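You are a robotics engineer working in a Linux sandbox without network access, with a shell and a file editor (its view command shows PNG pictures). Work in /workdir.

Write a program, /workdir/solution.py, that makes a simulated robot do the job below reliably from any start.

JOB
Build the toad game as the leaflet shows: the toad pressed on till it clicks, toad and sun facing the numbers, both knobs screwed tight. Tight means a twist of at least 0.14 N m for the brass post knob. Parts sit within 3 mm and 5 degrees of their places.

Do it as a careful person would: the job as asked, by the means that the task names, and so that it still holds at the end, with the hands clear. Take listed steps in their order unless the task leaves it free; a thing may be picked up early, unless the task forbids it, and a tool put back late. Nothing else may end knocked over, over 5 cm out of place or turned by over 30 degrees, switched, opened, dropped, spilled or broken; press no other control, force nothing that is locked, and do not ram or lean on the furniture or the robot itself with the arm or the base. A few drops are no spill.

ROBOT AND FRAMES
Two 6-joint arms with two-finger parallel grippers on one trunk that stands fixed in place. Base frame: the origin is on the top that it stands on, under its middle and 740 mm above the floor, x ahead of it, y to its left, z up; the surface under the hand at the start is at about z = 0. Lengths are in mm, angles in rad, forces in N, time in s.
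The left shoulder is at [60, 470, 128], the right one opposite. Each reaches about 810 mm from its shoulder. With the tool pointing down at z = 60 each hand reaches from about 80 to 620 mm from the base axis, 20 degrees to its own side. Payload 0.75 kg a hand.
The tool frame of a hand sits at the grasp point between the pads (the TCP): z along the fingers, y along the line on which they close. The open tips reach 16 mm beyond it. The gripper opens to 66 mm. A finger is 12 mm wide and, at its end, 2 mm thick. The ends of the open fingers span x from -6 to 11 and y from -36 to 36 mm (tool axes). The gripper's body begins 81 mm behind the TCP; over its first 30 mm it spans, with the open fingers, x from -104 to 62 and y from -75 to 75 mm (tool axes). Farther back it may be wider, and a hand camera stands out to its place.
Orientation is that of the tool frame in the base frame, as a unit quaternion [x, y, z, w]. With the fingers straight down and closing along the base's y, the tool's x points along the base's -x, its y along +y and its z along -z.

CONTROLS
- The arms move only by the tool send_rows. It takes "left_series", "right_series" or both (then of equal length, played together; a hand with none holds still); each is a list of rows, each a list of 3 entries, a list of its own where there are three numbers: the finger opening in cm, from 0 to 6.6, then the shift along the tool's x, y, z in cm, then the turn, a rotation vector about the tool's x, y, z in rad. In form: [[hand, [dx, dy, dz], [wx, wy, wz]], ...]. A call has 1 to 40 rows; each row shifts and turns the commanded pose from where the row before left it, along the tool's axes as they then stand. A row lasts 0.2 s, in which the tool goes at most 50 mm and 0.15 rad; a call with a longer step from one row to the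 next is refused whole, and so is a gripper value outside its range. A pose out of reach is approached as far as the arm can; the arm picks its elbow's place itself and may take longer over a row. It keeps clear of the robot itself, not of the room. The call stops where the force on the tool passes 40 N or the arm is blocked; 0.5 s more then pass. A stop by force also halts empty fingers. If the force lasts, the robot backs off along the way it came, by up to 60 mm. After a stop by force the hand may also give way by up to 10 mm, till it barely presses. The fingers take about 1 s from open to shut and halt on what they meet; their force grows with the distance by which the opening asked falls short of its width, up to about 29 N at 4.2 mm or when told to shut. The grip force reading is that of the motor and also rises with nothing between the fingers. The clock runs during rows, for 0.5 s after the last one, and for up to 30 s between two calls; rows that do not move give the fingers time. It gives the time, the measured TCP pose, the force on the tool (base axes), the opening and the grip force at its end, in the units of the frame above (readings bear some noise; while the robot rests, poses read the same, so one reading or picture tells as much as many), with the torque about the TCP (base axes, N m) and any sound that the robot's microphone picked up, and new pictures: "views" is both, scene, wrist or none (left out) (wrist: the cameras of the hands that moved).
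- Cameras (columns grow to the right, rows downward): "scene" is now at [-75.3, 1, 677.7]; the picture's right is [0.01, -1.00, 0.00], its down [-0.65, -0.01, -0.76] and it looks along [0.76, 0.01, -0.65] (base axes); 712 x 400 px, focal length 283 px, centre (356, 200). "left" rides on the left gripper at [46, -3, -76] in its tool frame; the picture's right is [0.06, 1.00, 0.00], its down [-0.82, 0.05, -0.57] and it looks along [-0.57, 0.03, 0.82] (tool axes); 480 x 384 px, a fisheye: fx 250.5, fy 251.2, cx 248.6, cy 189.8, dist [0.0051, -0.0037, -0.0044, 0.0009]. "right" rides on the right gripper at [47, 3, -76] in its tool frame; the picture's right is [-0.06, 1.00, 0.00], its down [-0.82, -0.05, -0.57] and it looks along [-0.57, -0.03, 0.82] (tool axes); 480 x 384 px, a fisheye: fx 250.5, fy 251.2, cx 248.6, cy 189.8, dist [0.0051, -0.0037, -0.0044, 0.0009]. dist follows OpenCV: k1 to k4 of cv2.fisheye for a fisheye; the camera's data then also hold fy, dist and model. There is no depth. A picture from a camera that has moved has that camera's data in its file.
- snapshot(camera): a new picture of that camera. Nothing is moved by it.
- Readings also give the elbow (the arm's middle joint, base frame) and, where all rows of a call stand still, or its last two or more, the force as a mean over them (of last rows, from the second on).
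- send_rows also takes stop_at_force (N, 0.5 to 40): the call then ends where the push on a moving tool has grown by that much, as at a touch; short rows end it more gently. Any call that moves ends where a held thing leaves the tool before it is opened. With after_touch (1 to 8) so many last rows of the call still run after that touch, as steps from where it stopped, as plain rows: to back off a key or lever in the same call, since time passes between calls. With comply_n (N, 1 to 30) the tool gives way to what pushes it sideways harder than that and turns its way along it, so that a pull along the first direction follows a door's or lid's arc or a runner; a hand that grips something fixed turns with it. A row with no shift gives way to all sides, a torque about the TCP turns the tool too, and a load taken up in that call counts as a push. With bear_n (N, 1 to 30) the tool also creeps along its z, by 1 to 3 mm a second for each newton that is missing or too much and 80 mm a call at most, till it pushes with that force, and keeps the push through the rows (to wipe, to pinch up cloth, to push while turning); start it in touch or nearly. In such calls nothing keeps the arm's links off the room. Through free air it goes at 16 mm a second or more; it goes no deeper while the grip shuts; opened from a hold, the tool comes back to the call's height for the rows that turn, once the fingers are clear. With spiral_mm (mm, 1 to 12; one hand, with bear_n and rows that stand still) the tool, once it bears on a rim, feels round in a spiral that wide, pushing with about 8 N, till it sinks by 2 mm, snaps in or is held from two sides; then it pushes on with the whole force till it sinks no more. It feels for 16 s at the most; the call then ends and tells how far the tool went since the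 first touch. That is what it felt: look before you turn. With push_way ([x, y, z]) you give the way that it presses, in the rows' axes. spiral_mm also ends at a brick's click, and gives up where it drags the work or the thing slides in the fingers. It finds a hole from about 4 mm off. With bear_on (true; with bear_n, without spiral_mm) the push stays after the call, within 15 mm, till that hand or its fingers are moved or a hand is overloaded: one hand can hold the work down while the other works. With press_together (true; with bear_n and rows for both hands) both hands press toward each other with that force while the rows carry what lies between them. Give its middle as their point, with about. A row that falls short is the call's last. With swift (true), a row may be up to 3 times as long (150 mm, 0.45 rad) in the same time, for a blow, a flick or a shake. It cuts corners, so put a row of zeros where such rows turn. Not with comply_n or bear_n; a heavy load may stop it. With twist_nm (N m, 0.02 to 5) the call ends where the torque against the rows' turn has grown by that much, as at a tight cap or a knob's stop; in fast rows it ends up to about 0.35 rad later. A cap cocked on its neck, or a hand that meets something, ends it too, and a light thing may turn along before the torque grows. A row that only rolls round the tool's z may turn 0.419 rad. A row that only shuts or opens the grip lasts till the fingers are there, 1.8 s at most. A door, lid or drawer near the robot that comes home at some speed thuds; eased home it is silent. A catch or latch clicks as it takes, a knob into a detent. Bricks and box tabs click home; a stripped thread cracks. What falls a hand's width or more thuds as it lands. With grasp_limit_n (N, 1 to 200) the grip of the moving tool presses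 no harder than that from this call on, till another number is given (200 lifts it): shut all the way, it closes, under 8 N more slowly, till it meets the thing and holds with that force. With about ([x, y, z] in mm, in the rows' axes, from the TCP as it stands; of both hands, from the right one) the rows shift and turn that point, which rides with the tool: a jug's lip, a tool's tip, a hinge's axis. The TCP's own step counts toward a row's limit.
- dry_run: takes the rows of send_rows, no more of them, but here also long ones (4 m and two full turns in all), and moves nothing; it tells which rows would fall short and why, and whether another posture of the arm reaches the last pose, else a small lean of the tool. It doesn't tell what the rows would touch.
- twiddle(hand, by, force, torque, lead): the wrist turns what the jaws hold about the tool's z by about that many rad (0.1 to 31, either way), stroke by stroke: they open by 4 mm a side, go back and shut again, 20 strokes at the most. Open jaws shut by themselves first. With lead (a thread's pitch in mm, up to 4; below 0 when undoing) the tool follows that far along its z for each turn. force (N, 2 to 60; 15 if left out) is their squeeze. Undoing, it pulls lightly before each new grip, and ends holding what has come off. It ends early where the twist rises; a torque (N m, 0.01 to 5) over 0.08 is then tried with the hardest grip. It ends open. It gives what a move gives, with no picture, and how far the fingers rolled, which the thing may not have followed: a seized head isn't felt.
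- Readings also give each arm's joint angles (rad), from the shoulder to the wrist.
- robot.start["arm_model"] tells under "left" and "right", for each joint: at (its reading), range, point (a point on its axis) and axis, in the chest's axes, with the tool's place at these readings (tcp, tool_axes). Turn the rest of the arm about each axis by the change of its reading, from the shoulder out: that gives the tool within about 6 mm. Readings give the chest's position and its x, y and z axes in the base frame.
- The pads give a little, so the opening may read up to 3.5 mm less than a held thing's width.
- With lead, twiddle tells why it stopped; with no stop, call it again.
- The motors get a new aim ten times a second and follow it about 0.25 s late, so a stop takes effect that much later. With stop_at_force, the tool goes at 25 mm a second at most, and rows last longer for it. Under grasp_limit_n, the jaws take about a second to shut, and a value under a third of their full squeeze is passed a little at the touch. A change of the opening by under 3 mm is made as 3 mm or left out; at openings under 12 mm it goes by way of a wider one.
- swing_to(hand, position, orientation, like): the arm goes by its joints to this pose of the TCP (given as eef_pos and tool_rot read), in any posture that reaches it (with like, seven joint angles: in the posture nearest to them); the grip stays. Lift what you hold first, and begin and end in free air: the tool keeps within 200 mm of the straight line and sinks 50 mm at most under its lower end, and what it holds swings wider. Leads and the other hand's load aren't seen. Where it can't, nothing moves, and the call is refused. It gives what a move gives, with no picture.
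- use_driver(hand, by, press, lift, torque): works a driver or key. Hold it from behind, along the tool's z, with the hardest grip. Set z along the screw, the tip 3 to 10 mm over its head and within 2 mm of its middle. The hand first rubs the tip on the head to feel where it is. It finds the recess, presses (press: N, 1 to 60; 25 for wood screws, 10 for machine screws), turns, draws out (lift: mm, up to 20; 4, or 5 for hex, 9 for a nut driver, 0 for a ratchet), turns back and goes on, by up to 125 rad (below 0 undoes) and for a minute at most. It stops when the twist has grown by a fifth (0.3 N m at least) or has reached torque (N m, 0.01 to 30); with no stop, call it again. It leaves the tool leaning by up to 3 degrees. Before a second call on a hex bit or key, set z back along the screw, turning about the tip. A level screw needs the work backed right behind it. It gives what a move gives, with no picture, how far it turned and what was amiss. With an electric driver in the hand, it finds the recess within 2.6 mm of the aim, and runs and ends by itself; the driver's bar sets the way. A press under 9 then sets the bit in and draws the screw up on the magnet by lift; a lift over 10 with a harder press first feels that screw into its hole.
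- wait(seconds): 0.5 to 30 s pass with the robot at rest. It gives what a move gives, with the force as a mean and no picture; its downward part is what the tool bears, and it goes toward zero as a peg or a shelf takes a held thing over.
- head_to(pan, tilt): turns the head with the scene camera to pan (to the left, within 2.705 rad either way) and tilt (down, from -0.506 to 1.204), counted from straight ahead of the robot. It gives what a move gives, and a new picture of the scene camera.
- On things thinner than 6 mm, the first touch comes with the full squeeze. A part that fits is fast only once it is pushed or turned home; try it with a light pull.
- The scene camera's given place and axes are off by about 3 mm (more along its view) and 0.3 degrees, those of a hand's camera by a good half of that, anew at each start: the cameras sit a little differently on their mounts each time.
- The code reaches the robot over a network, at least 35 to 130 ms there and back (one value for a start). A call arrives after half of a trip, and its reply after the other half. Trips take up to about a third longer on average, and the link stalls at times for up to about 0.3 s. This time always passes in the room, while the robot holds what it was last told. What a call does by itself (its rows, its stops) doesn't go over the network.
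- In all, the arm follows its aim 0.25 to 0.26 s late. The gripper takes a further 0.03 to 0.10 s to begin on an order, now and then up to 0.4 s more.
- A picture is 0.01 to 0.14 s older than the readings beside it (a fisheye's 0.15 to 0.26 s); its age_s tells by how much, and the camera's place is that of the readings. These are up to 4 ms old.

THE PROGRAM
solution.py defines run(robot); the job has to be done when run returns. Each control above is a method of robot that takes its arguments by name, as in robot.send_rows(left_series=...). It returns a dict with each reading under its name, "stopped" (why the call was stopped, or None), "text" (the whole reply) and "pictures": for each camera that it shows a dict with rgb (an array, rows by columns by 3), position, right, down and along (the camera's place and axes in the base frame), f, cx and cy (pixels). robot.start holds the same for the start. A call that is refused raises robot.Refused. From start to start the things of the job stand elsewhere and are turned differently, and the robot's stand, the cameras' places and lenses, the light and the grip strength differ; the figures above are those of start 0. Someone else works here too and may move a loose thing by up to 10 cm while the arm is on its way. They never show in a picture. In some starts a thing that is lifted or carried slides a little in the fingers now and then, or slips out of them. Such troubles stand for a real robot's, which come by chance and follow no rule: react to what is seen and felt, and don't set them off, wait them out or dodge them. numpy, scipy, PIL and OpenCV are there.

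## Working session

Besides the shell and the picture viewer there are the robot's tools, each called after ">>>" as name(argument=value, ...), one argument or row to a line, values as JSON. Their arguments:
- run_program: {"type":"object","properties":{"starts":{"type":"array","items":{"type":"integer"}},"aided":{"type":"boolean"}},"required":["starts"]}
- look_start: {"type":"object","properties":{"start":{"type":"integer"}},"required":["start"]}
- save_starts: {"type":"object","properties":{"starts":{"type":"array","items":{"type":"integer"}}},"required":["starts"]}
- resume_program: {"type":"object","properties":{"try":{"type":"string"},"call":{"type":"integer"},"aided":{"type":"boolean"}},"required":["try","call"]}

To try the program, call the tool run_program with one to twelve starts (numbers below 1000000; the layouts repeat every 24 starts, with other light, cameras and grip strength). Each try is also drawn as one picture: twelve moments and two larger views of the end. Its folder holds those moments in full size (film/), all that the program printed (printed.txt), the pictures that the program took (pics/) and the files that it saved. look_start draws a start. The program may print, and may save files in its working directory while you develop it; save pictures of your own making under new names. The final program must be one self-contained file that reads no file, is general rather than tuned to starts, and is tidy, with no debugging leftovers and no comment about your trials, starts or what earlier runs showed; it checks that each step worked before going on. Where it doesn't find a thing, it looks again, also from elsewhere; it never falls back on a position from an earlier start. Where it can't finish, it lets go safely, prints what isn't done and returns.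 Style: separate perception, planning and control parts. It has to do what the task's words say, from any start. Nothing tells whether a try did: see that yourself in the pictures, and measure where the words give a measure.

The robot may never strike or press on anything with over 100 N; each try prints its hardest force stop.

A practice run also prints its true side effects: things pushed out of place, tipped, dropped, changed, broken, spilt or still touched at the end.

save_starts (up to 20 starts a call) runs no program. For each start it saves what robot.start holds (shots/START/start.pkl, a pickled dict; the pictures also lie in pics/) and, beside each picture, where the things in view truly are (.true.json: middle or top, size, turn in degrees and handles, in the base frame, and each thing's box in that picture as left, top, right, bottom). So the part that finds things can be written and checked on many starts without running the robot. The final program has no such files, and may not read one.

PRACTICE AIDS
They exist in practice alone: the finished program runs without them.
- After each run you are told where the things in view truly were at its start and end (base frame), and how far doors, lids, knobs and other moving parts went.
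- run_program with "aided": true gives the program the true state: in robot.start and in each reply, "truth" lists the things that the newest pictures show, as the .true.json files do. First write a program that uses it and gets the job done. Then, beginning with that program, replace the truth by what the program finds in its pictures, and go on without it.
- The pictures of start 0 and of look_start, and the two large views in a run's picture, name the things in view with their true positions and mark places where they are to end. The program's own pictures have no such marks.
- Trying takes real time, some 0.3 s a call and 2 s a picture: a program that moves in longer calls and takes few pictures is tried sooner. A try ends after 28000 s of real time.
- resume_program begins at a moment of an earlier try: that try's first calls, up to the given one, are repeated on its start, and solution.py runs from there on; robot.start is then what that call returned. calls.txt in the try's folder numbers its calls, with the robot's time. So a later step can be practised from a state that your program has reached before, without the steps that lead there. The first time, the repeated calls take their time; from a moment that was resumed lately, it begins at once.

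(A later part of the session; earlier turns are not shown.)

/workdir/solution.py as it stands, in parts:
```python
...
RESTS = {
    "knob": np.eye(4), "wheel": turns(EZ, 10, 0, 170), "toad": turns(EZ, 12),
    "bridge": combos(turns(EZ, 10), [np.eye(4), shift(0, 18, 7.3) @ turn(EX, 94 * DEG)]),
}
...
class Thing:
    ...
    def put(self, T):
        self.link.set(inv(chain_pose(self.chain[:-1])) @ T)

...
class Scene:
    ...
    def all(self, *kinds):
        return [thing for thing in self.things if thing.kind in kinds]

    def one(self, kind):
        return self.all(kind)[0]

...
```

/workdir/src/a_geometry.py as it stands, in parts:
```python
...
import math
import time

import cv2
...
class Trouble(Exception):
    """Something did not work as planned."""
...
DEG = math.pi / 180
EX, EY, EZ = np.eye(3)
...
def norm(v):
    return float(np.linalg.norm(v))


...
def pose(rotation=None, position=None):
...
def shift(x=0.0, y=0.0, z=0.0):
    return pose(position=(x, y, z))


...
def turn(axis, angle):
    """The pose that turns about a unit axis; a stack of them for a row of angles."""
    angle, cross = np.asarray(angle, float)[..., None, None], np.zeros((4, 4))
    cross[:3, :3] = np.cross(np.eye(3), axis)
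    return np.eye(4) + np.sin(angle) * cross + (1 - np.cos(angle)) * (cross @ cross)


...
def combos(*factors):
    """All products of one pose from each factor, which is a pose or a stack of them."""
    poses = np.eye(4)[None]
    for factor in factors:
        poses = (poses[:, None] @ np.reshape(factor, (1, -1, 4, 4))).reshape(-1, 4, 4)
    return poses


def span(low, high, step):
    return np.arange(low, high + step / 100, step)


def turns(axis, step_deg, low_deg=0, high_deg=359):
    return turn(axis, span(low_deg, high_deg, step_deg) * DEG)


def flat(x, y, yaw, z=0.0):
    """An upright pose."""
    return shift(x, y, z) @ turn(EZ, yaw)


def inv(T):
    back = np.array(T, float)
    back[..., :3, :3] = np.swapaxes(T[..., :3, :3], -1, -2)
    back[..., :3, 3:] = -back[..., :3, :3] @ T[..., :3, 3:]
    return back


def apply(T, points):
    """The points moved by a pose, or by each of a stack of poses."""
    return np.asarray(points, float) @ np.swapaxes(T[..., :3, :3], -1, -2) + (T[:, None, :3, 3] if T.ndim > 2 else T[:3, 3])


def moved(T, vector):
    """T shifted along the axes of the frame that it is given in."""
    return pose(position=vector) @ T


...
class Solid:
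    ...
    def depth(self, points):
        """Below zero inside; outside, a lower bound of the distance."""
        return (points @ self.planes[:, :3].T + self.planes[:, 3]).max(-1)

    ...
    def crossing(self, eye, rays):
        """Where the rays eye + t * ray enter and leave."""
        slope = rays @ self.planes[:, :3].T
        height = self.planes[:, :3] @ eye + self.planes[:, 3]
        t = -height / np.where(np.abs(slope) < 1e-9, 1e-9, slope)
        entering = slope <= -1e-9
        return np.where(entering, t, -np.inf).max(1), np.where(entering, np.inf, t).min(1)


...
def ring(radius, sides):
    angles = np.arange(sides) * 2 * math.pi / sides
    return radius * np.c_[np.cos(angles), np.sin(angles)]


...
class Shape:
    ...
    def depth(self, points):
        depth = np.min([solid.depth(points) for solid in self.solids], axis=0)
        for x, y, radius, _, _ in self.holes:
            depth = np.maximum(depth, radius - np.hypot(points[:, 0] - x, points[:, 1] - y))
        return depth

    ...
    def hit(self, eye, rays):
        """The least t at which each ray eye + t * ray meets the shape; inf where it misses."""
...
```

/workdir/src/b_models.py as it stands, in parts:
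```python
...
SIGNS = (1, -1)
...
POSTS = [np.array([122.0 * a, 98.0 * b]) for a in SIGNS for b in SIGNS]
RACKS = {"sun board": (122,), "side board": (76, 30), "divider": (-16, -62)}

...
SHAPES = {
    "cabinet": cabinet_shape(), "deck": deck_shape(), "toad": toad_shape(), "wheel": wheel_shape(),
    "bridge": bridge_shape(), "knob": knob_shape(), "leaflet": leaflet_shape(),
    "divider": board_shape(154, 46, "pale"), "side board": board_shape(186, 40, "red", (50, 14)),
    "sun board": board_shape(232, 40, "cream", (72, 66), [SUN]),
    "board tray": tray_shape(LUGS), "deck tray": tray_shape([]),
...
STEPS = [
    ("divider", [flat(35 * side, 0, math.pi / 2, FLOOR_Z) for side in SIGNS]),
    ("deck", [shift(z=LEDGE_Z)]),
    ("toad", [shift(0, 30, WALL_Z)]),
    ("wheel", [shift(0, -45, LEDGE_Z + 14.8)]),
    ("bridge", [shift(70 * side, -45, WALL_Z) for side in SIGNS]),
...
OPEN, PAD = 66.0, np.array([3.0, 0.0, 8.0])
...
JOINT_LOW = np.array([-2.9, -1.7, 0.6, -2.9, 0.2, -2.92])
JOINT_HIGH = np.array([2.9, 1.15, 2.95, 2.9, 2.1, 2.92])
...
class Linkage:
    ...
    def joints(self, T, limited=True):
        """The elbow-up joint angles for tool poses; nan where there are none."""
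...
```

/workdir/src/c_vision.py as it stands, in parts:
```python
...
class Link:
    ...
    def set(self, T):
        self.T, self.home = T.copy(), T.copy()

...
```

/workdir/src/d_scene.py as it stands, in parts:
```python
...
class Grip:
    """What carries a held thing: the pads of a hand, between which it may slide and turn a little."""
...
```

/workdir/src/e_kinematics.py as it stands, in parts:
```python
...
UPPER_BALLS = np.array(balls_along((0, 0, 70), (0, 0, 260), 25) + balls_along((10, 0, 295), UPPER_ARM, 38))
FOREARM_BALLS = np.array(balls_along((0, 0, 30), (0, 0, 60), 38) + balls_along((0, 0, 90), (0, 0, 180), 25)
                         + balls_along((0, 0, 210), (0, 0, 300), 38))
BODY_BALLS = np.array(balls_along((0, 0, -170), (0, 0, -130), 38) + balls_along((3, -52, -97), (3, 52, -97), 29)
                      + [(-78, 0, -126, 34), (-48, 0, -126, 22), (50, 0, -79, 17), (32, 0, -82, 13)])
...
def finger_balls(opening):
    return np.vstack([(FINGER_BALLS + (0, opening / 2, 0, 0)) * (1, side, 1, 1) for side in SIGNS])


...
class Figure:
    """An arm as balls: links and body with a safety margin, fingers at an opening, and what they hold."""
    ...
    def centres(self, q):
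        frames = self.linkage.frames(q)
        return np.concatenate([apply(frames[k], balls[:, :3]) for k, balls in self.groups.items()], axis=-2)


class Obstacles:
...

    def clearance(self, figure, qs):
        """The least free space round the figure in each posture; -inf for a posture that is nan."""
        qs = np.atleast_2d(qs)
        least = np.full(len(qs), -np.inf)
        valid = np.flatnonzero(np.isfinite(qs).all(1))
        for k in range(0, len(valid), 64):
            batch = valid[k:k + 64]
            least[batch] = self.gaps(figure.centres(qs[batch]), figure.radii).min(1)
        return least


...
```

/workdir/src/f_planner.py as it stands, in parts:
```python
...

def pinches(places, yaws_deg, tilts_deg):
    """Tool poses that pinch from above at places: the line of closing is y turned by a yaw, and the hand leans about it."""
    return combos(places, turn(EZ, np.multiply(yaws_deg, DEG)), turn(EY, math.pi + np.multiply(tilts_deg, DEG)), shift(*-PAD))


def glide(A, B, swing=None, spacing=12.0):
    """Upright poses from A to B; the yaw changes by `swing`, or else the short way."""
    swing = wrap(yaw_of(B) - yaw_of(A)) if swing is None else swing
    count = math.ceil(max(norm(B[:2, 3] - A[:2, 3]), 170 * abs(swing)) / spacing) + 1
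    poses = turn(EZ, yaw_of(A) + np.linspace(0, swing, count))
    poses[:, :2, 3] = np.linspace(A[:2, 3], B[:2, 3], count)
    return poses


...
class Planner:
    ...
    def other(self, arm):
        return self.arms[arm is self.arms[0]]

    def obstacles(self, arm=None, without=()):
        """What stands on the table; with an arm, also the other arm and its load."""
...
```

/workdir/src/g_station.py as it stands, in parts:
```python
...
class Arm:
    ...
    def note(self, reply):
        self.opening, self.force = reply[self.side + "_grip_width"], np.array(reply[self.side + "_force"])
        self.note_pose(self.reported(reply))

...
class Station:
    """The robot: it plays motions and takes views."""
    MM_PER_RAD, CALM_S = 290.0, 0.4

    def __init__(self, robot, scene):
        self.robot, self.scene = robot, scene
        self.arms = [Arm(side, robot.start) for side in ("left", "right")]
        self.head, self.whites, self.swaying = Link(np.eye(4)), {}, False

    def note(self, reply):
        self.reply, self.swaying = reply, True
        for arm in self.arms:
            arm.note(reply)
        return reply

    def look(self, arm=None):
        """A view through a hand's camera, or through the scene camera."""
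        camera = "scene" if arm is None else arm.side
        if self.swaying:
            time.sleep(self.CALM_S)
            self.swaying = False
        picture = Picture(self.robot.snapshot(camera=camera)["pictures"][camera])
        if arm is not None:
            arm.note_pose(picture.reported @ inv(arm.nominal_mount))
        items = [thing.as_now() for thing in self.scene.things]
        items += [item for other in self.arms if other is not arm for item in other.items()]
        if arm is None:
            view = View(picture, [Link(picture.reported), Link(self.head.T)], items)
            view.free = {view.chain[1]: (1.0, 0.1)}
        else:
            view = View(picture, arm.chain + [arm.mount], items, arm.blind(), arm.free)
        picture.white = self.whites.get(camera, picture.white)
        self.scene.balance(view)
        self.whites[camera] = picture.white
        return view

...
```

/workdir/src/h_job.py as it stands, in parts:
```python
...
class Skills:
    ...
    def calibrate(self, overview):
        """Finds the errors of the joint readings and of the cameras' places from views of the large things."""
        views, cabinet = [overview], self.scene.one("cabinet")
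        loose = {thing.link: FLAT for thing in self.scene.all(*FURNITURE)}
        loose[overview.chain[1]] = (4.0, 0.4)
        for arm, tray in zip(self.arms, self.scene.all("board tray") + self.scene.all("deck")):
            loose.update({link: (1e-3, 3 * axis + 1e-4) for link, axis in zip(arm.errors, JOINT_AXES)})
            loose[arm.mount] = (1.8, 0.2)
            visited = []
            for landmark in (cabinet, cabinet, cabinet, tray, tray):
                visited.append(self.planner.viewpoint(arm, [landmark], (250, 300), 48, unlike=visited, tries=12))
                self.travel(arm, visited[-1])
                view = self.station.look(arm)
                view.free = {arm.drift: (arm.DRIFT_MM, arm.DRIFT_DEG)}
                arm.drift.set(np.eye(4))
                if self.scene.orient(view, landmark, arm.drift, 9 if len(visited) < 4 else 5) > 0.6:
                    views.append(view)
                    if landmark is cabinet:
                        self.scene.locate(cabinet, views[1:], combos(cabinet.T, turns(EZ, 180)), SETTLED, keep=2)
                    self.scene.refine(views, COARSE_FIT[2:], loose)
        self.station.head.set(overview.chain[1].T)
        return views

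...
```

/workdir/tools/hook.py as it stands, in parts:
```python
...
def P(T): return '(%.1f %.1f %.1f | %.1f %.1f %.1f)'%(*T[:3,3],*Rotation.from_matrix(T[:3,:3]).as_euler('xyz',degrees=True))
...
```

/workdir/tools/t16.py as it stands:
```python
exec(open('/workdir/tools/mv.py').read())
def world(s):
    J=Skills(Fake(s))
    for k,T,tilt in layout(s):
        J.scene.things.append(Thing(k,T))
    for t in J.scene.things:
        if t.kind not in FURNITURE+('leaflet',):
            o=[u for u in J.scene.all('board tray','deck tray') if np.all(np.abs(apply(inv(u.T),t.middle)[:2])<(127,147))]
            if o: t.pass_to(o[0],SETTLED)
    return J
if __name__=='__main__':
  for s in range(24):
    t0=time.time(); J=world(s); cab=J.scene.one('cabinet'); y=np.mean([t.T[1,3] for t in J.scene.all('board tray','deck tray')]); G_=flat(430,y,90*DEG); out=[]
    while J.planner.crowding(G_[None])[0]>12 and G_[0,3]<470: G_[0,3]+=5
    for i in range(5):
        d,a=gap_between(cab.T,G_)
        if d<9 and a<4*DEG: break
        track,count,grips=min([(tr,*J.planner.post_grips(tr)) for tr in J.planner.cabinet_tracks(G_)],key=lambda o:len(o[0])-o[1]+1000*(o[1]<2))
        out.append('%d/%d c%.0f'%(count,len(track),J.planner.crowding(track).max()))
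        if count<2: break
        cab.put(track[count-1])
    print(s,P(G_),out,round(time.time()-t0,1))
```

```bash
cd /workdir && python3 - <<'EOF'
def sub(f,a,b,n=1):
    s=open(f).read(); assert a in s,(f,a); open(f,'w').write(s.replace(a,b,n))
sub('src/g_station.py','''        if self.swaying:
            time.sleep(self.CALM_S)
            self.swaying = False
''','''        if self.swaying or any(other.load for other in self.arms):
            self.note(self.robot.wait(seconds=self.CALM_S))
            self.swaying = False
''')
sub('src/g_station.py','290.0, 0.4','290.0, 0.5')
sub('src/a_geometry.py','import time\n','')
s=open('src/f_planner.py').read()
a=s.index('def pinches'); b=s.index('def glide')
open('src/f_planner.py','w').write(s[:a]+s[b:])
EOF
mv src/g_station.py src/h_station.py; mv src/h_job.py src/i_job.py
cat > src/g_routes.py <<'EOF'
BACK_OFF, LIFT = 50.0, 25.0
Grasp = collections.namedtuple("Grasp", "pose width gape cost")
Hold = collections.namedtuple("Hold", "arm grasp cost")
Route = collections.namedtuple("Route", "cost hold way target taker", defaults=[None])


def pinches(places, yaws_deg, tilts_deg):
    """Tool poses that pinch from above at places: the line of closing is y turned by a yaw, and the hand leans about it."""
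    return combos(places, turn(EZ, np.multiply(yaws_deg, DEG)), turn(EY, math.pi + np.multiply(tilts_deg, DEG)), shift(*-PAD))


def board_pinches(shape):
    """Pinches on a board's faces, along its upper and lower edge, and across it for when it lies flat."""
    yaws = (0, 180)[:3 - len(shape.symmetries)]
    reach = shape.high[0] - 17
    for x in np.linspace(-reach, reach, 9):
        top = 200 - shape.hit(np.array([x, 0, 200.0]), -EZ[None])[0]
        yield pinches(shift(x, 0, top - 12), yaws, span(-75, 75, 15)), 6.0, 20.0, abs(x) / 80
        yield pinches(shift(x, 0, 12), yaws, span(90, 270, 30)), 6.0, 20.0, abs(x) / 80 + 1
        if top < 56 and abs(x) < 1 or top < 41:
            for face in SIGNS:
                lying = shift(x, 4.5 * face, top / 2) @ turn(EX, -face * math.pi / 2)
                yield pinches(lying, yaws, (0, 20, -20)), top, 16.0, abs(x) / 40 + 2


def part_pinches(kind):
    """Families of pinches on a thing: poses, width, spare opening, cost."""
    if kind == "deck":
        for z, cost in ((17.2, 0), (19, 1.5)):
            yield pinches(shift(0, 30, z), (0, 180), span(-30, 30, 7.5)), 14.0, 18.0, cost
    elif kind == "toad":
        for z, cost in ((10, 0), (12.5, 0.5)):
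            yield pinches(shift(z=z), [a + b for a in (90, 270) for b in span(-45, 45, 15)], span(-40, 40, 10)), 45.2, 18.0, cost
    elif kind == "wheel":
        for z, cost in ((9.6, 0), (12, 1)):
            yield pinches(shift(z=z), 0, span(-40, 40, 10)), 21.6, 18.0, cost
    elif kind == "knob":
        for z, cost in ((9.5, 0), (11, 0.5)):
            yield pinches(shift(z=z), 0, span(-45, 45, 15)), 25.4, 16.0, cost
        yield pinches(shift(z=5), 0, span(60, 300, 30)), 25.4, 16.0, 2
        yield pinches(shift(z=9.3) @ turn(EX, math.pi / 2), (0, 180), (0, 30, -30)), 18.7, 16.0, 3
    elif kind == "bridge":
        yield pinches(shift(z=34), 0, span(-50, 50, 10)), 11.8, 18.0, 0
        for side in SIGNS:
            yield pinches(shift(26 * side, 0, 9.5), 0, span(-180, 160, 20)), 14.7, 16.0, 2
            for roll in span(-135, 135, 22.5):
                yield pinches(shift(26 * side, 0, 6.4) @ turn(EX, roll * DEG) @ shift(z=2.5), 90, 0), 14.7, 14.0, 2
    else:
        yield from board_pinches(SHAPES[kind])


@functools.cache
def grasps_of(kind):
    """The ways to take a thing, but for its symmetries, in which the open hand gets to it untouched."""
    grasps, shape = [], SHAPES[kind]
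    for poses, width, spare, cost in part_pinches(kind):
        gape = min(width + spare, OPEN)
        balls = np.vstack([BODY_BALLS, finger_balls(width + 3)])
        for T in poses:
            if min(np.min(shape.depth(apply(T @ shift(z=-back), balls[:, :3])) - balls[:, 3]) for back in (0, 10, 20)) > -0.5:
                grasps.append(Grasp(T, width, gape, cost))
    return grasps


def strain(postures):
    """How awkward postures are: near the joints' ends, or stretched out."""
    room = np.minimum(postures - JOINT_LOW, JOINT_HIGH - postures)
    return np.sum(np.exp(-room / 0.12), axis=-1) + 3 * np.exp(-room[..., 2] / 0.25)


def awkwardness(kind, grasp):
    """How ill a grasp suits the fitting of an upright thing."""
    lever, lean = norm(apply(grasp.pose, PAD)[:2]), math.acos(np.clip(-grasp.pose[2, 2], -1, 1))
    if kind == "knob":
        return 0.0 if lean < 7 * DEG and lever < 4 else math.inf
    return lever / 12 * (kind != "deck") + (lean / (25 * DEG)) ** 2


class Router:
    """Finds the cheapest way of a thing to its goal: in one hand, by way of a resting place, or from hand to hand."""
    REST_COST, HANDOVER_COST, DETOUR_COST = 7.0, 7.0, 25.0

    def __init__(self, planner, thing, goal, depth):
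        self.planner, self.thing, self.goal, self.depth = planner, thing, goal, depth
        self.arms, self.obstacles = planner.arms, planner.obstacles(without=[thing])
        self.grasps = list(grasps_of(thing.kind))
        if thing.held:
            width = thing.carrier.width
            self.grasps.append(Grasp(inv(thing.in_hand), width, min(width + 14, OPEN), 0.0))
        self.poses = np.array([grasp.pose for grasp in self.grasps])
        self.symmetries = np.array(thing.shape.symmetries)
        self.takes = np.array([grasp.cost for grasp in self.grasps])
        self.retakes = np.where(np.arange(len(self.grasps)) < len(grasps_of(thing.kind)), self.takes, np.inf)

    def holds(self, T, rise, checked=True):
        """For the thing at a pose, by arm and grasp: what it costs to be there, and which symmetry does best."""
        tools = combos(T, self.symmetries, self.poses)
        gapes = np.tile([grasp.gape for grasp in self.grasps], len(self.symmetries))
        costs = np.full((2, len(tools)), np.inf)
        down = np.flatnonzero(tools[:, 2, 2] < -0.4)
        stages = np.array([tools[down], tools[down] @ shift(z=-BACK_OFF), moved(tools[down], rise * EZ)])
        for arm, cost in zip(self.arms, costs):
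            postures = arm.linkage.joints(stages)
            sound = np.abs(postures - postures[0]).max(axis=(0, 2)) < 0.8
            cost[down[sound]] = strain(postures[:, sound]).max(0) + 2 * (1 + tools[down[sound], 2, 2])
            for gape in set(gapes[down[sound]]) if checked else ():
                figure, mine = Figure(arm.linkage, gape), sound & (gapes[down] == gape)
                gaps = self.obstacles.gaps(figure.centres(postures[0, mine]), figure.radii)
                tips = figure.radii < 2.6
                gap = np.minimum(gaps[:, tips].min(1) + 2, gaps[:, ~tips].min(1))
                gap[gap > 0] = np.minimum(gap[gap > 0], self.obstacles.clearance(figure, postures[1, mine][gap > 0]) - 2)
                cost[down[mine]] += np.where(gap > 1, np.exp(-gap / 4), np.inf)
        costs = costs.reshape(2, len(self.symmetries), -1)
        return costs.min(1), costs.argmin(1)

    def hold(self, a, g, symmetry=0, cost=0.0):
        grasp = self.grasps[g]
        return Hold(self.arms[a], grasp._replace(pose=self.symmetries[symmetry] @ grasp.pose), cost)

    def rests(self):
        """Upright poses on flat ground with room all round."""
        shape, scene = self.thing.shape, self.planner.scene
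        if self.thing.kind not in RESTS:
            return []
        spots = scene.spots((290, 620), (-400, 400), 15, without=[self.thing])
        radius = np.linalg.norm(shape.corners[:, :2], axis=1).max() + 10
        rim = spots[:, None] + np.c_[ring(radius, 12), np.zeros(12)]
        level = np.abs(self.obstacles.floor(rim.reshape(-1, 3)).reshape(-1, 12) - spots[:, 2:]).max(1) < 1
        spots, chosen = spots[level & (np.abs(self.obstacles.floor(spots) - spots[:, 2]) < 1)], []
        for spot in sorted(spots, key=lambda spot: abs(spot[1]) + spot[0]):
            if all(norm(spot - other) > 40 for other in chosen):
                chosen.append(spot)
        yaws = np.eye(4) if self.thing.kind == "knob" else turns(EZ, 45, 0, 359 / min(len(shape.symmetries), 2))
        return [T for spot in chosen[:40] for T in combos(pose(position=spot), yaws)]

    def by_rest(self, starts, ends):
        """By arm and grasp: the cost of going on by way of a resting place, and that place."""
        def onward(T, checked):
            costs, symmetries = self.holds(T, LIFT, checked)
            return costs + self.REST_COST + np.min(costs + self.retakes + ends), symmetries

        best, places = np.full(ends.shape, np.inf), np.zeros((*ends.shape, 4, 4))
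        hopes = [(np.min(starts + onward(T, False)[0]), T) for T in self.rests()]
        for hope, T in sorted(hopes, key=lambda pair: pair[0])[:25]:
            if hope >= np.min(starts + best):
                break
            costs, symmetries = onward(T, True)
            better = costs < best
            best[better], places[better] = costs[better], T @ self.symmetries[symmetries[better]]
        return best, places

    def apart(self, giver, taker):
        """Whether two hands can hold the thing together, and each can back off."""
        def balls(grasp):
            hand = np.vstack([BODY_BALLS, finger_balls(grasp.gape), finger_balls(grasp.width)[:16]])
            return apply(grasp.pose, hand[:, :3]), hand[:, 3], grasp.pose[:3, 2]

        (a, radii, way_a), (b, _, way_b) = balls(giver), balls(taker)
        needed = (radii + np.minimum(radii, 7))[:, None] + radii + np.minimum(radii, 7)
        return all(np.all(cdist(a - back_a * way_a, b - back_b * way_b) > needed) for back_a, back_b in ((0, 0), (25, 0), (0, 25)))

    def meeting(self, giver, taker):
        """The cost and the pose at which the thing best passes from one hold to the other."""
        spins = np.array([pose(R) for R in Rotation.random(500, random_state=0).as_matrix()])
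        spots = [shift(x, y, z) for x in (390, 470) for y in (-90, 0, 90) for z in (200, 270)]
        poses = combos(spots, np.vstack([turns(EZ, 10), spins]), shift(*-self.thing.shape.centre))
        costs, postures, figures = np.zeros(len(poses)), [], []
        for hold in (giver, taker):
            tools = poses @ hold.grasp.pose
            q = hold.arm.linkage.joints(np.array([tools, tools @ shift(z=-BACK_OFF)]))
            sound = np.abs(q[0] - q[1]).max(1) < 0.6
            costs += np.where(sound, strain(q).max(0) + 1.5 * (1 + tools[:, 2, 2]) + 0.4 * np.abs(q[0, :, 3]), np.inf)
            postures.append(q)
            figures.append(Figure(hold.arm.linkage, hold.grasp.gape, self.thing.shape, inv(hold.grasp.pose)))
        costs += poses[:, 2, 3] / 200
        for k in np.argsort(costs)[:40]:
            if costs[k] < np.inf and all(self.obstacles.clearance(figure, q[:, k]).min() > 25 for figure, q in zip(figures, postures)):
                a, b = (figure.centres(q[0, k])[:len(UPPER_BALLS) + len(FOREARM_BALLS)] for figure, q in zip(figures, postures))
                if cdist(a, b).min() > 110:
                    return costs[k] / 2, poses[k]
        return np.inf, None

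    def by_handover(self, starts, symmetries, ends):
        pairs = [(starts[a, i] + ends[1 - a, j], a, i, j) for a in (0, 1)
                 for i in np.flatnonzero(starts[a] < np.inf) for j in np.flatnonzero(ends[1 - a] < np.inf)]
        best, tried = Route(np.inf, None, None, None), 0
        for cost, a, i, j in sorted(pairs)[:6000]:
            if cost + self.HANDOVER_COST + 2 > best.cost or tried > 30:
                break
            giver = self.hold(a, i, symmetries[a, i])
            for taker in (self.hold(1 - a, j, k) for k in range(0, len(self.symmetries), len(self.symmetries) // 9 + 1)):
                if self.apart(giver.grasp, taker.grasp):
                    tried += 1
                    extra, T = self.meeting(giver, taker)
                    if cost + self.HANDOVER_COST + extra < best.cost:
                        best = Route(cost + self.HANDOVER_COST + extra, giver, "hand over", T, taker)
        return best

    def route(self):
        """The hold to begin with and what to do with it next: fit the thing, rest it or hand it over."""
        thing = self.thing
        if thing.held:
            starts, symmetries = np.full((2, len(self.grasps)), np.inf), np.zeros((2, len(self.grasps)), int)
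            starts[self.arms.index(thing.carrier.arm), -1] = 0
        else:
            starts, symmetries = self.holds(thing.T, LIFT)
            starts += self.takes
        ends, turned = self.holds(self.goal, self.depth + 15)
        ends += [awkwardness(thing.kind, grasp) for grasp in self.grasps]

        def cheapest(costs, way, targets):
            a, g = np.unravel_index(np.argmin(starts + costs), costs.shape)
            return Route(starts[a, g] + costs[a, g], self.hold(a, g, symmetries[a, g]), way, targets[a, g])

        routes = [cheapest(ends, "fit", self.goal @ self.symmetries[turned])]
        if routes[0].cost > starts.min() + ends.min() + self.REST_COST:
            routes.append(cheapest(*(lambda costs, places: (costs, "rest", places))(*self.by_rest(starts, ends))))
            if thing.kind not in RESTS or min(route.cost for route in routes) == np.inf:
                detours = self.DETOUR_COST + np.array([awkwardness(thing.kind, grasp) for grasp in self.grasps])
                routes.append(self.by_handover(starts, symmetries, np.minimum(ends, detours) + self.retakes))
        best = min(routes, key=lambda route: route.cost)
        if best.cost == np.inf:
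            raise Trouble(f"there is no way to bring the {thing.kind} to its place")
        return best
EOF
python3 - <<'EOF'
def sub(f,a,b,n=1):
    s=open(f).read(); assert a in s,(f,a); open(f,'w').write(s.replace(a,b,n))
sub('/workdir/src/e_kinematics.py','''    def clearance(self, figure, qs):''','''    def floor(self, points):
        """The height of the highest surface over or under each point."""
        heights = np.zeros(len(points))
        for back, shape, _ in self.groups:
            tops = apply(back, np.c_[points[:, :2], np.full(len(points), 400.0)])
            for solid in shape.solids:
                enter, leave = solid.crossing(tops, -back[None, :3, 2])
                local = tops - enter[:, None] * back[:3, 2]
                met = enter < leave
                for x, y, radius, _, _ in shape.holes:
                    met &= np.hypot(local[:, 0] - x, local[:, 1] - y) > radius
                heights[met] = np.maximum(heights[met], 400 - enter[met])
        return heights

    def clearance(self, figure, qs):''')
sub('/workdir/src/a_geometry.py','height = self.planes[:, :3] @ eye + self.planes[:, 3]','height = eye @ self.planes[:, :3].T + self.planes[:, 3]')
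EOF
cat > tools/t17.py <<'EOF'
exec(open('/workdir/tools/t16.py').read().split("if __name__")[0])
DEPTH={'divider':48,'deck':48,'toad':12,'wheel':10,'bridge':9,'sun board':40,'side board':40,'knob':12.5}
def G2(g): 
    return 'pad%s lean%.0f w%.0f'%(np.round(apply(g.pose,PAD)).astype(int),math.degrees(math.acos(np.clip(-g.pose[2,2],-1,1))),g.width)
def dry(J,verbose=True):
    cab=J.scene.one('cabinet'); done=[]; out=[]
    for kind,places in STEPS:
        for pl in places:
            goal=cab.T@pl; c=[t for t in J.scene.all(kind) if t not in done]
            if not c: out.append(kind+':missing'); continue
            th=c[0]; done.append(th); legs=[]
            for k in range(6):
                t0=time.time()
                try: r=Router(J.planner,th,goal,DEPTH[kind]).route()
                except Trouble as e: legs.append('FAIL'); break
                legs.append('%s %s %.1f'%(r.hold.arm.side[0],r.way,r.cost))
                if verbose: print('  ',kind,legs[-1],G2(r.hold.grasp),P(r.target),r.taker and G2(r.taker.grasp),'%.1fs'%(time.time()-t0))
                if r.way=='fit': break
                if r.way=='rest': th.carrier=None; th.put(r.target)
                else:
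                    th.carrier=Grip(r.taker.arm); th.carrier.width=r.taker.grasp.width; th.link.set(inv(th.carrier.link.T)@inv(r.taker.grasp.pose))
            th.carrier=cab; th.put(goal); out.append(kind[:4]+':'+'/'.join(legs))
    return out
if __name__=='__main__':
  for k in DEPTH: print(k,len(grasps_of(k)),end='; ')
  for s in map(int,sys.argv[1:]):
    J=world(s); cab=J.scene.one('cabinet'); y=np.mean([t.T[1,3] for t in J.scene.all('board tray','deck tray')]); cab.put(flat(430,y,90*DEG))
    print(s,round(y),dry(J,len(sys.argv)<4))
EOF
time python3 tools/t17.py 0 4
```

```text
divider 130; deck 28; toad 108; wheel 18; bridge 67; sun board 250; side board 141; knob 29;    divider l fit 1.2 pad[ 0  0 34] lean15 w6 (430.0 46.0 8.0 | 0.0 0.0 180.0) None 0.1s
   divider l hand over 11.2 pad[45  0 34] lean30 w6 (398.1 -0.5 178.5 | -20.8 -0.4 85.5) pad[ 0  0 34] lean30 w6 0.1s
   divider r fit 2.2 pad[ 0  0 34] lean30 w6 (430.0 -24.0 8.0 | 0.0 0.0 -0.0) None 0.0s
   deck r fit 2.5 pad[ 0 30 17] lean15 w14 (430.0 11.0 56.0 | 0.0 0.0 90.0) None 0.0s
   toad r fit 3.1 pad[ 0  0 10] lean20 w45 (400.0 11.0 64.0 | 0.0 0.0 90.0) None 0.1s
   wheel r fit 4.9 pad[ 0  0 10] lean30 w22 (475.0 11.0 70.8 | 0.0 0.0 -90.0) None 0.0s
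   bridge l fit 2.9 pad[ 0  0 34] lean20 w12 (475.0 81.0 64.0 | 0.0 0.0 90.0) None 0.0s
   bridge l fit 6.9 pad[ 0  0 34] lean50 w12 (475.0 -59.0 64.0 | 0.0 0.0 -90.0) None 0.0s
   sun board l fit 1.4 pad[ 0  0 94] lean15 w6 (330.9 11.0 64.0 | 0.0 0.0 90.0) None 0.1s
   side board l fit 0.6 pad[ 0  0 42] lean0 w6 (430.0 133.0 64.0 | 0.0 0.0 180.0) None 0.1s
   side board l hand over 9.9 pad[76  0 28] lean30 w6 (399.6 -90.6 174.8 | -20.8 -0.4 85.5) pad[ 0  0 42] lean15 w6 0.1s
   side board r fit 0.7 pad[ 0  0 42] lean15 w6 (430.0 -111.0 64.0 | 0.0 0.0 -0.0) None 0.0s
   knob r fit 2.2 pad[ 0  0 10] lean0 w25 (329.0 -113.6 104.0 | 0.0 0.0 45.0) None 0.1s
0 11 ['divi:l fit 1.2', 'divi:l hand over 11.2/r fit 2.2', 'deck:r fit 2.5', 'toad:r fit 3.1', 'whee:r fit 4.9', 'brid:l fit 2.9', 'brid:l fit 6.9', 'sun :l fit 1.4', 'side:l fit 0.6', 'side:l hand over 9.9/r fit 0.7', 'knob:FAIL', 'knob:r fit 2.2']
   divider l fit 0.9 pad[ 0  0 34] lean15 w6 (430.0 90.0 8.0 | 0.0 0.0 180.0) None 0.1s
   divider l fit 3.4 pad[ 0  0 34] lean30 w6 (430.0 20.0 8.0 | 0.0 0.0 180.0) None 0.1s
   deck r fit 4.6 pad[ 0 30 19] lean30 w14 (430.0 55.0 56.0 | 0.0 0.0 90.0) None 0.0s
   toad r fit 5.0 pad[ 0  0 12] lean30 w45 (400.0 55.0 64.0 | 0.0 0.0 90.0) None 0.0s
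   bridge l fit 5.7 pad[ 0  0 34] lean30 w12 (475.0 125.0 64.0 | 0.0 0.0 90.0) None 0.0s
   sun board l fit 0.9 pad[ 0  0 94] lean15 w6 (330.9 55.0 64.0 | 0.0 0.0 90.0) None 0.1s
   side board l fit 0.3 pad[ 0  0 42] lean0 w6 (430.0 177.0 64.0 | 0.0 0.0 180.0) None 0.1s
   side board l hand over 10.4 pad[76  0 28] lean30 w6 (399.6 -90.6 174.8 | -20.8 -0.4 85.5) pad[ 0  0 42] lean15 w6 0.1s
   side board r fit 1.2 pad[ 0  0 42] lean15 w6 (430.0 -67.0 64.0 | 0.0 0.0 -0.0) None 0.0s
   knob r fit 1.1 pad[ 0  0 10] lean0 w25 (329.0 -69.6 104.0 | 0.0 0.0 45.0) None 0.1s
4 55 ['divi:l fit 0.9', 'divi:l fit 3.4', 'deck:r fit 4.6', 'toad:r fit 5.0', 'whee:FAIL', 'brid:l fit 5.7', 'brid:FAIL', 'sun :l fit 0.9', 'side:l fit 0.3', 'side:l hand over 10.4/r fit 1.2', 'knob:FAIL', 'knob:r fit 1.1']
real	0m4.880s
user	0m5.637s
sys	0m0.299s
```

```bash
cd /workdir && cat > tools/t18.py <<'EOF'
exec(open('/workdir/tools/t17.py').read().split("if __name__")[0])
o=Router.route
def route(s):
    try: return o(s)
    except Trouble:
        st,_=s.holds(s.thing.T,LIFT); su,_=s.holds(s.thing.T,LIFT,False); en,_=s.holds(s.goal,s.depth+15); en+=[awkwardness(s.thing.kind,g) for g in s.grasps]; R=s.rests()
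        print(s.thing.kind,P(s.thing.T),'starts',np.isfinite(st).sum(1),np.isfinite(su).sum(1),'ends',np.isfinite(en).sum(1),'rests',len(R))
        for T in R[:40:1 if s.thing.kind=='knob' else 4]:
            if T[2,3]>30: c=s.holds(T,LIFT)[0]; u=s.holds(T,LIFT,False)[0]; print('   ',P(T),np.isfinite(c).sum(1),np.isfinite(u).sum(1),np.min(st+c),np.min(c+en))
        raise
Router.route=route
for s in map(int,sys.argv[1:]):
    J=world(s); cab=J.scene.one('cabinet'); y=np.mean([t.T[1,3] for t in J.scene.all('board tray','deck tray')]); cab.put(flat(430,y,90*DEG))
    print(s,round(y),dry(J,False))
EOF
python3 tools/t18.py 0 4
```

```text
Traceback (most recent call last):
  File "/workdir/tools/t18.py", line 1, in <module>
    exec(open('/workdir/tools/t17.py').read().split("if __name__")[0])
    ~~~~^^^^^^^^^^^^^^^^^^^^^^^^^^^^^^^^^^^^^^^^^^^^^^^^^^^^^^^^^^^^^^
  File "<string>", line 1
    exec(open('/workdir/tools/t16.py').read().split("
                                                    ^
SyntaxError: unterminated string literal (detected at line 1)
```

```bash
cd /workdir && sed -i '1s/.*/exec(open("\/workdir\/tools\/t17.py").read().rsplit("if __name__",1)[0])/' tools/t18.py && python3 tools/t18.py 0 4
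```

```text
knob (498.0 -455.0 0.0 | 0.0 0.0 142.0) starts [ 0 12] [ 0 16] ends [2 0] rests 40
    (365.0 -25.0 64.0 | 0.0 0.0 0.0) [0 0] [14 16] inf inf
    (425.0 -40.0 64.0 | 0.0 0.0 0.0) [0 6] [10 14] 1.3507434245507546 inf
    (425.0 50.0 64.0 | 0.0 0.0 0.0) [10  0] [16 10] inf 3.919077519561542
    (425.0 -85.0 64.0 | 0.0 0.0 0.0) [0 2] [10 16] 1.7780975336669775 inf
    (425.0 95.0 64.0 | 0.0 0.0 0.0) [5 0] [16 10] inf 1.264859213713206
0 11 ['divi:l fit 1.2', 'divi:l hand over 11.2/r fit 2.2', 'deck:r fit 2.5', 'toad:r fit 3.1', 'whee:r fit 4.9', 'brid:l fit 2.9', 'brid:l fit 6.9', 'sun :l fit 1.4', 'side:l fit 0.6', 'side:l hand over 9.9/r fit 0.7', 'knob:FAIL', 'knob:r fit 2.2']
wheel (616.0 -283.0 5.0 | 0.0 0.0 -71.0) starts [0 0] [0 0] ends [14  4] rests 160
    (410.0 -10.0 64.0 | 0.0 0.0 0.0) [ 0 14] [12 16] inf 7.208542339401041
    (455.0 -10.0 64.0 | 0.0 0.0 0.0) [ 0 11] [ 8 12] inf 6.86377586611389
    (395.0 140.0 64.0 | 0.0 0.0 0.0) [10  0] [18  0] inf 3.3802929344308392
    (455.0 110.0 64.0 | 0.0 0.0 0.0) [4 0] [18  0] inf 4.853895383027447
bridge (716.0 344.0 -1.0 | 0.0 0.0 75.0) starts [0 0] [3 0] ends [7 9] rests 160
    (365.0 -10.0 64.0 | 0.0 0.0 0.0) [ 5 11] [28 28] inf 3.483295223470892
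    (410.0 -10.0 64.0 | 0.0 0.0 0.0) [ 3 11] [23 24] inf 3.4691471441552717
    (365.0 125.0 64.0 | 0.0 0.0 0.0) [11  0] [29  4] inf 8.091758118155012
    (410.0 125.0 64.0 | 0.0 0.0 0.0) [8 0] [29  3] inf inf
    (455.0 125.0 64.0 | 0.0 0.0 0.0) [9 0] [29  2] inf 4.811121953970096
knob (590.0 -345.0 5.0 | 0.0 0.0 90.0) starts [ 0 12] [ 0 16] ends [2 0] rests 40
    (365.0 20.0 64.0 | 0.0 0.0 0.0) [0 0] [16 14] inf inf
    (425.0 5.0 64.0 | 0.0 0.0 0.0) [4 6] [14 14] 2.0643068403324354 inf
    (425.0 -40.0 64.0 | 0.0 0.0 0.0) [1 0] [10 14] inf inf
    (425.0 95.0 64.0 | 0.0 0.0 0.0) [10  0] [16 10] inf 1.3006882351831863
    (425.0 140.0 64.0 | 0.0 0.0 0.0) [6 0] [16  6] inf 0.8598563237682089
4 55 ['divi:l fit 0.9', 'divi:l fit 3.4', 'deck:r fit 4.6', 'toad:r fit 5.0', 'whee:FAIL', 'brid:l fit 5.7', 'brid:FAIL', 'sun :l fit 0.9', 'side:l fit 0.3', 'side:l hand over 10.4/r fit 1.2', 'knob:FAIL', 'knob:r fit 1.1']
```

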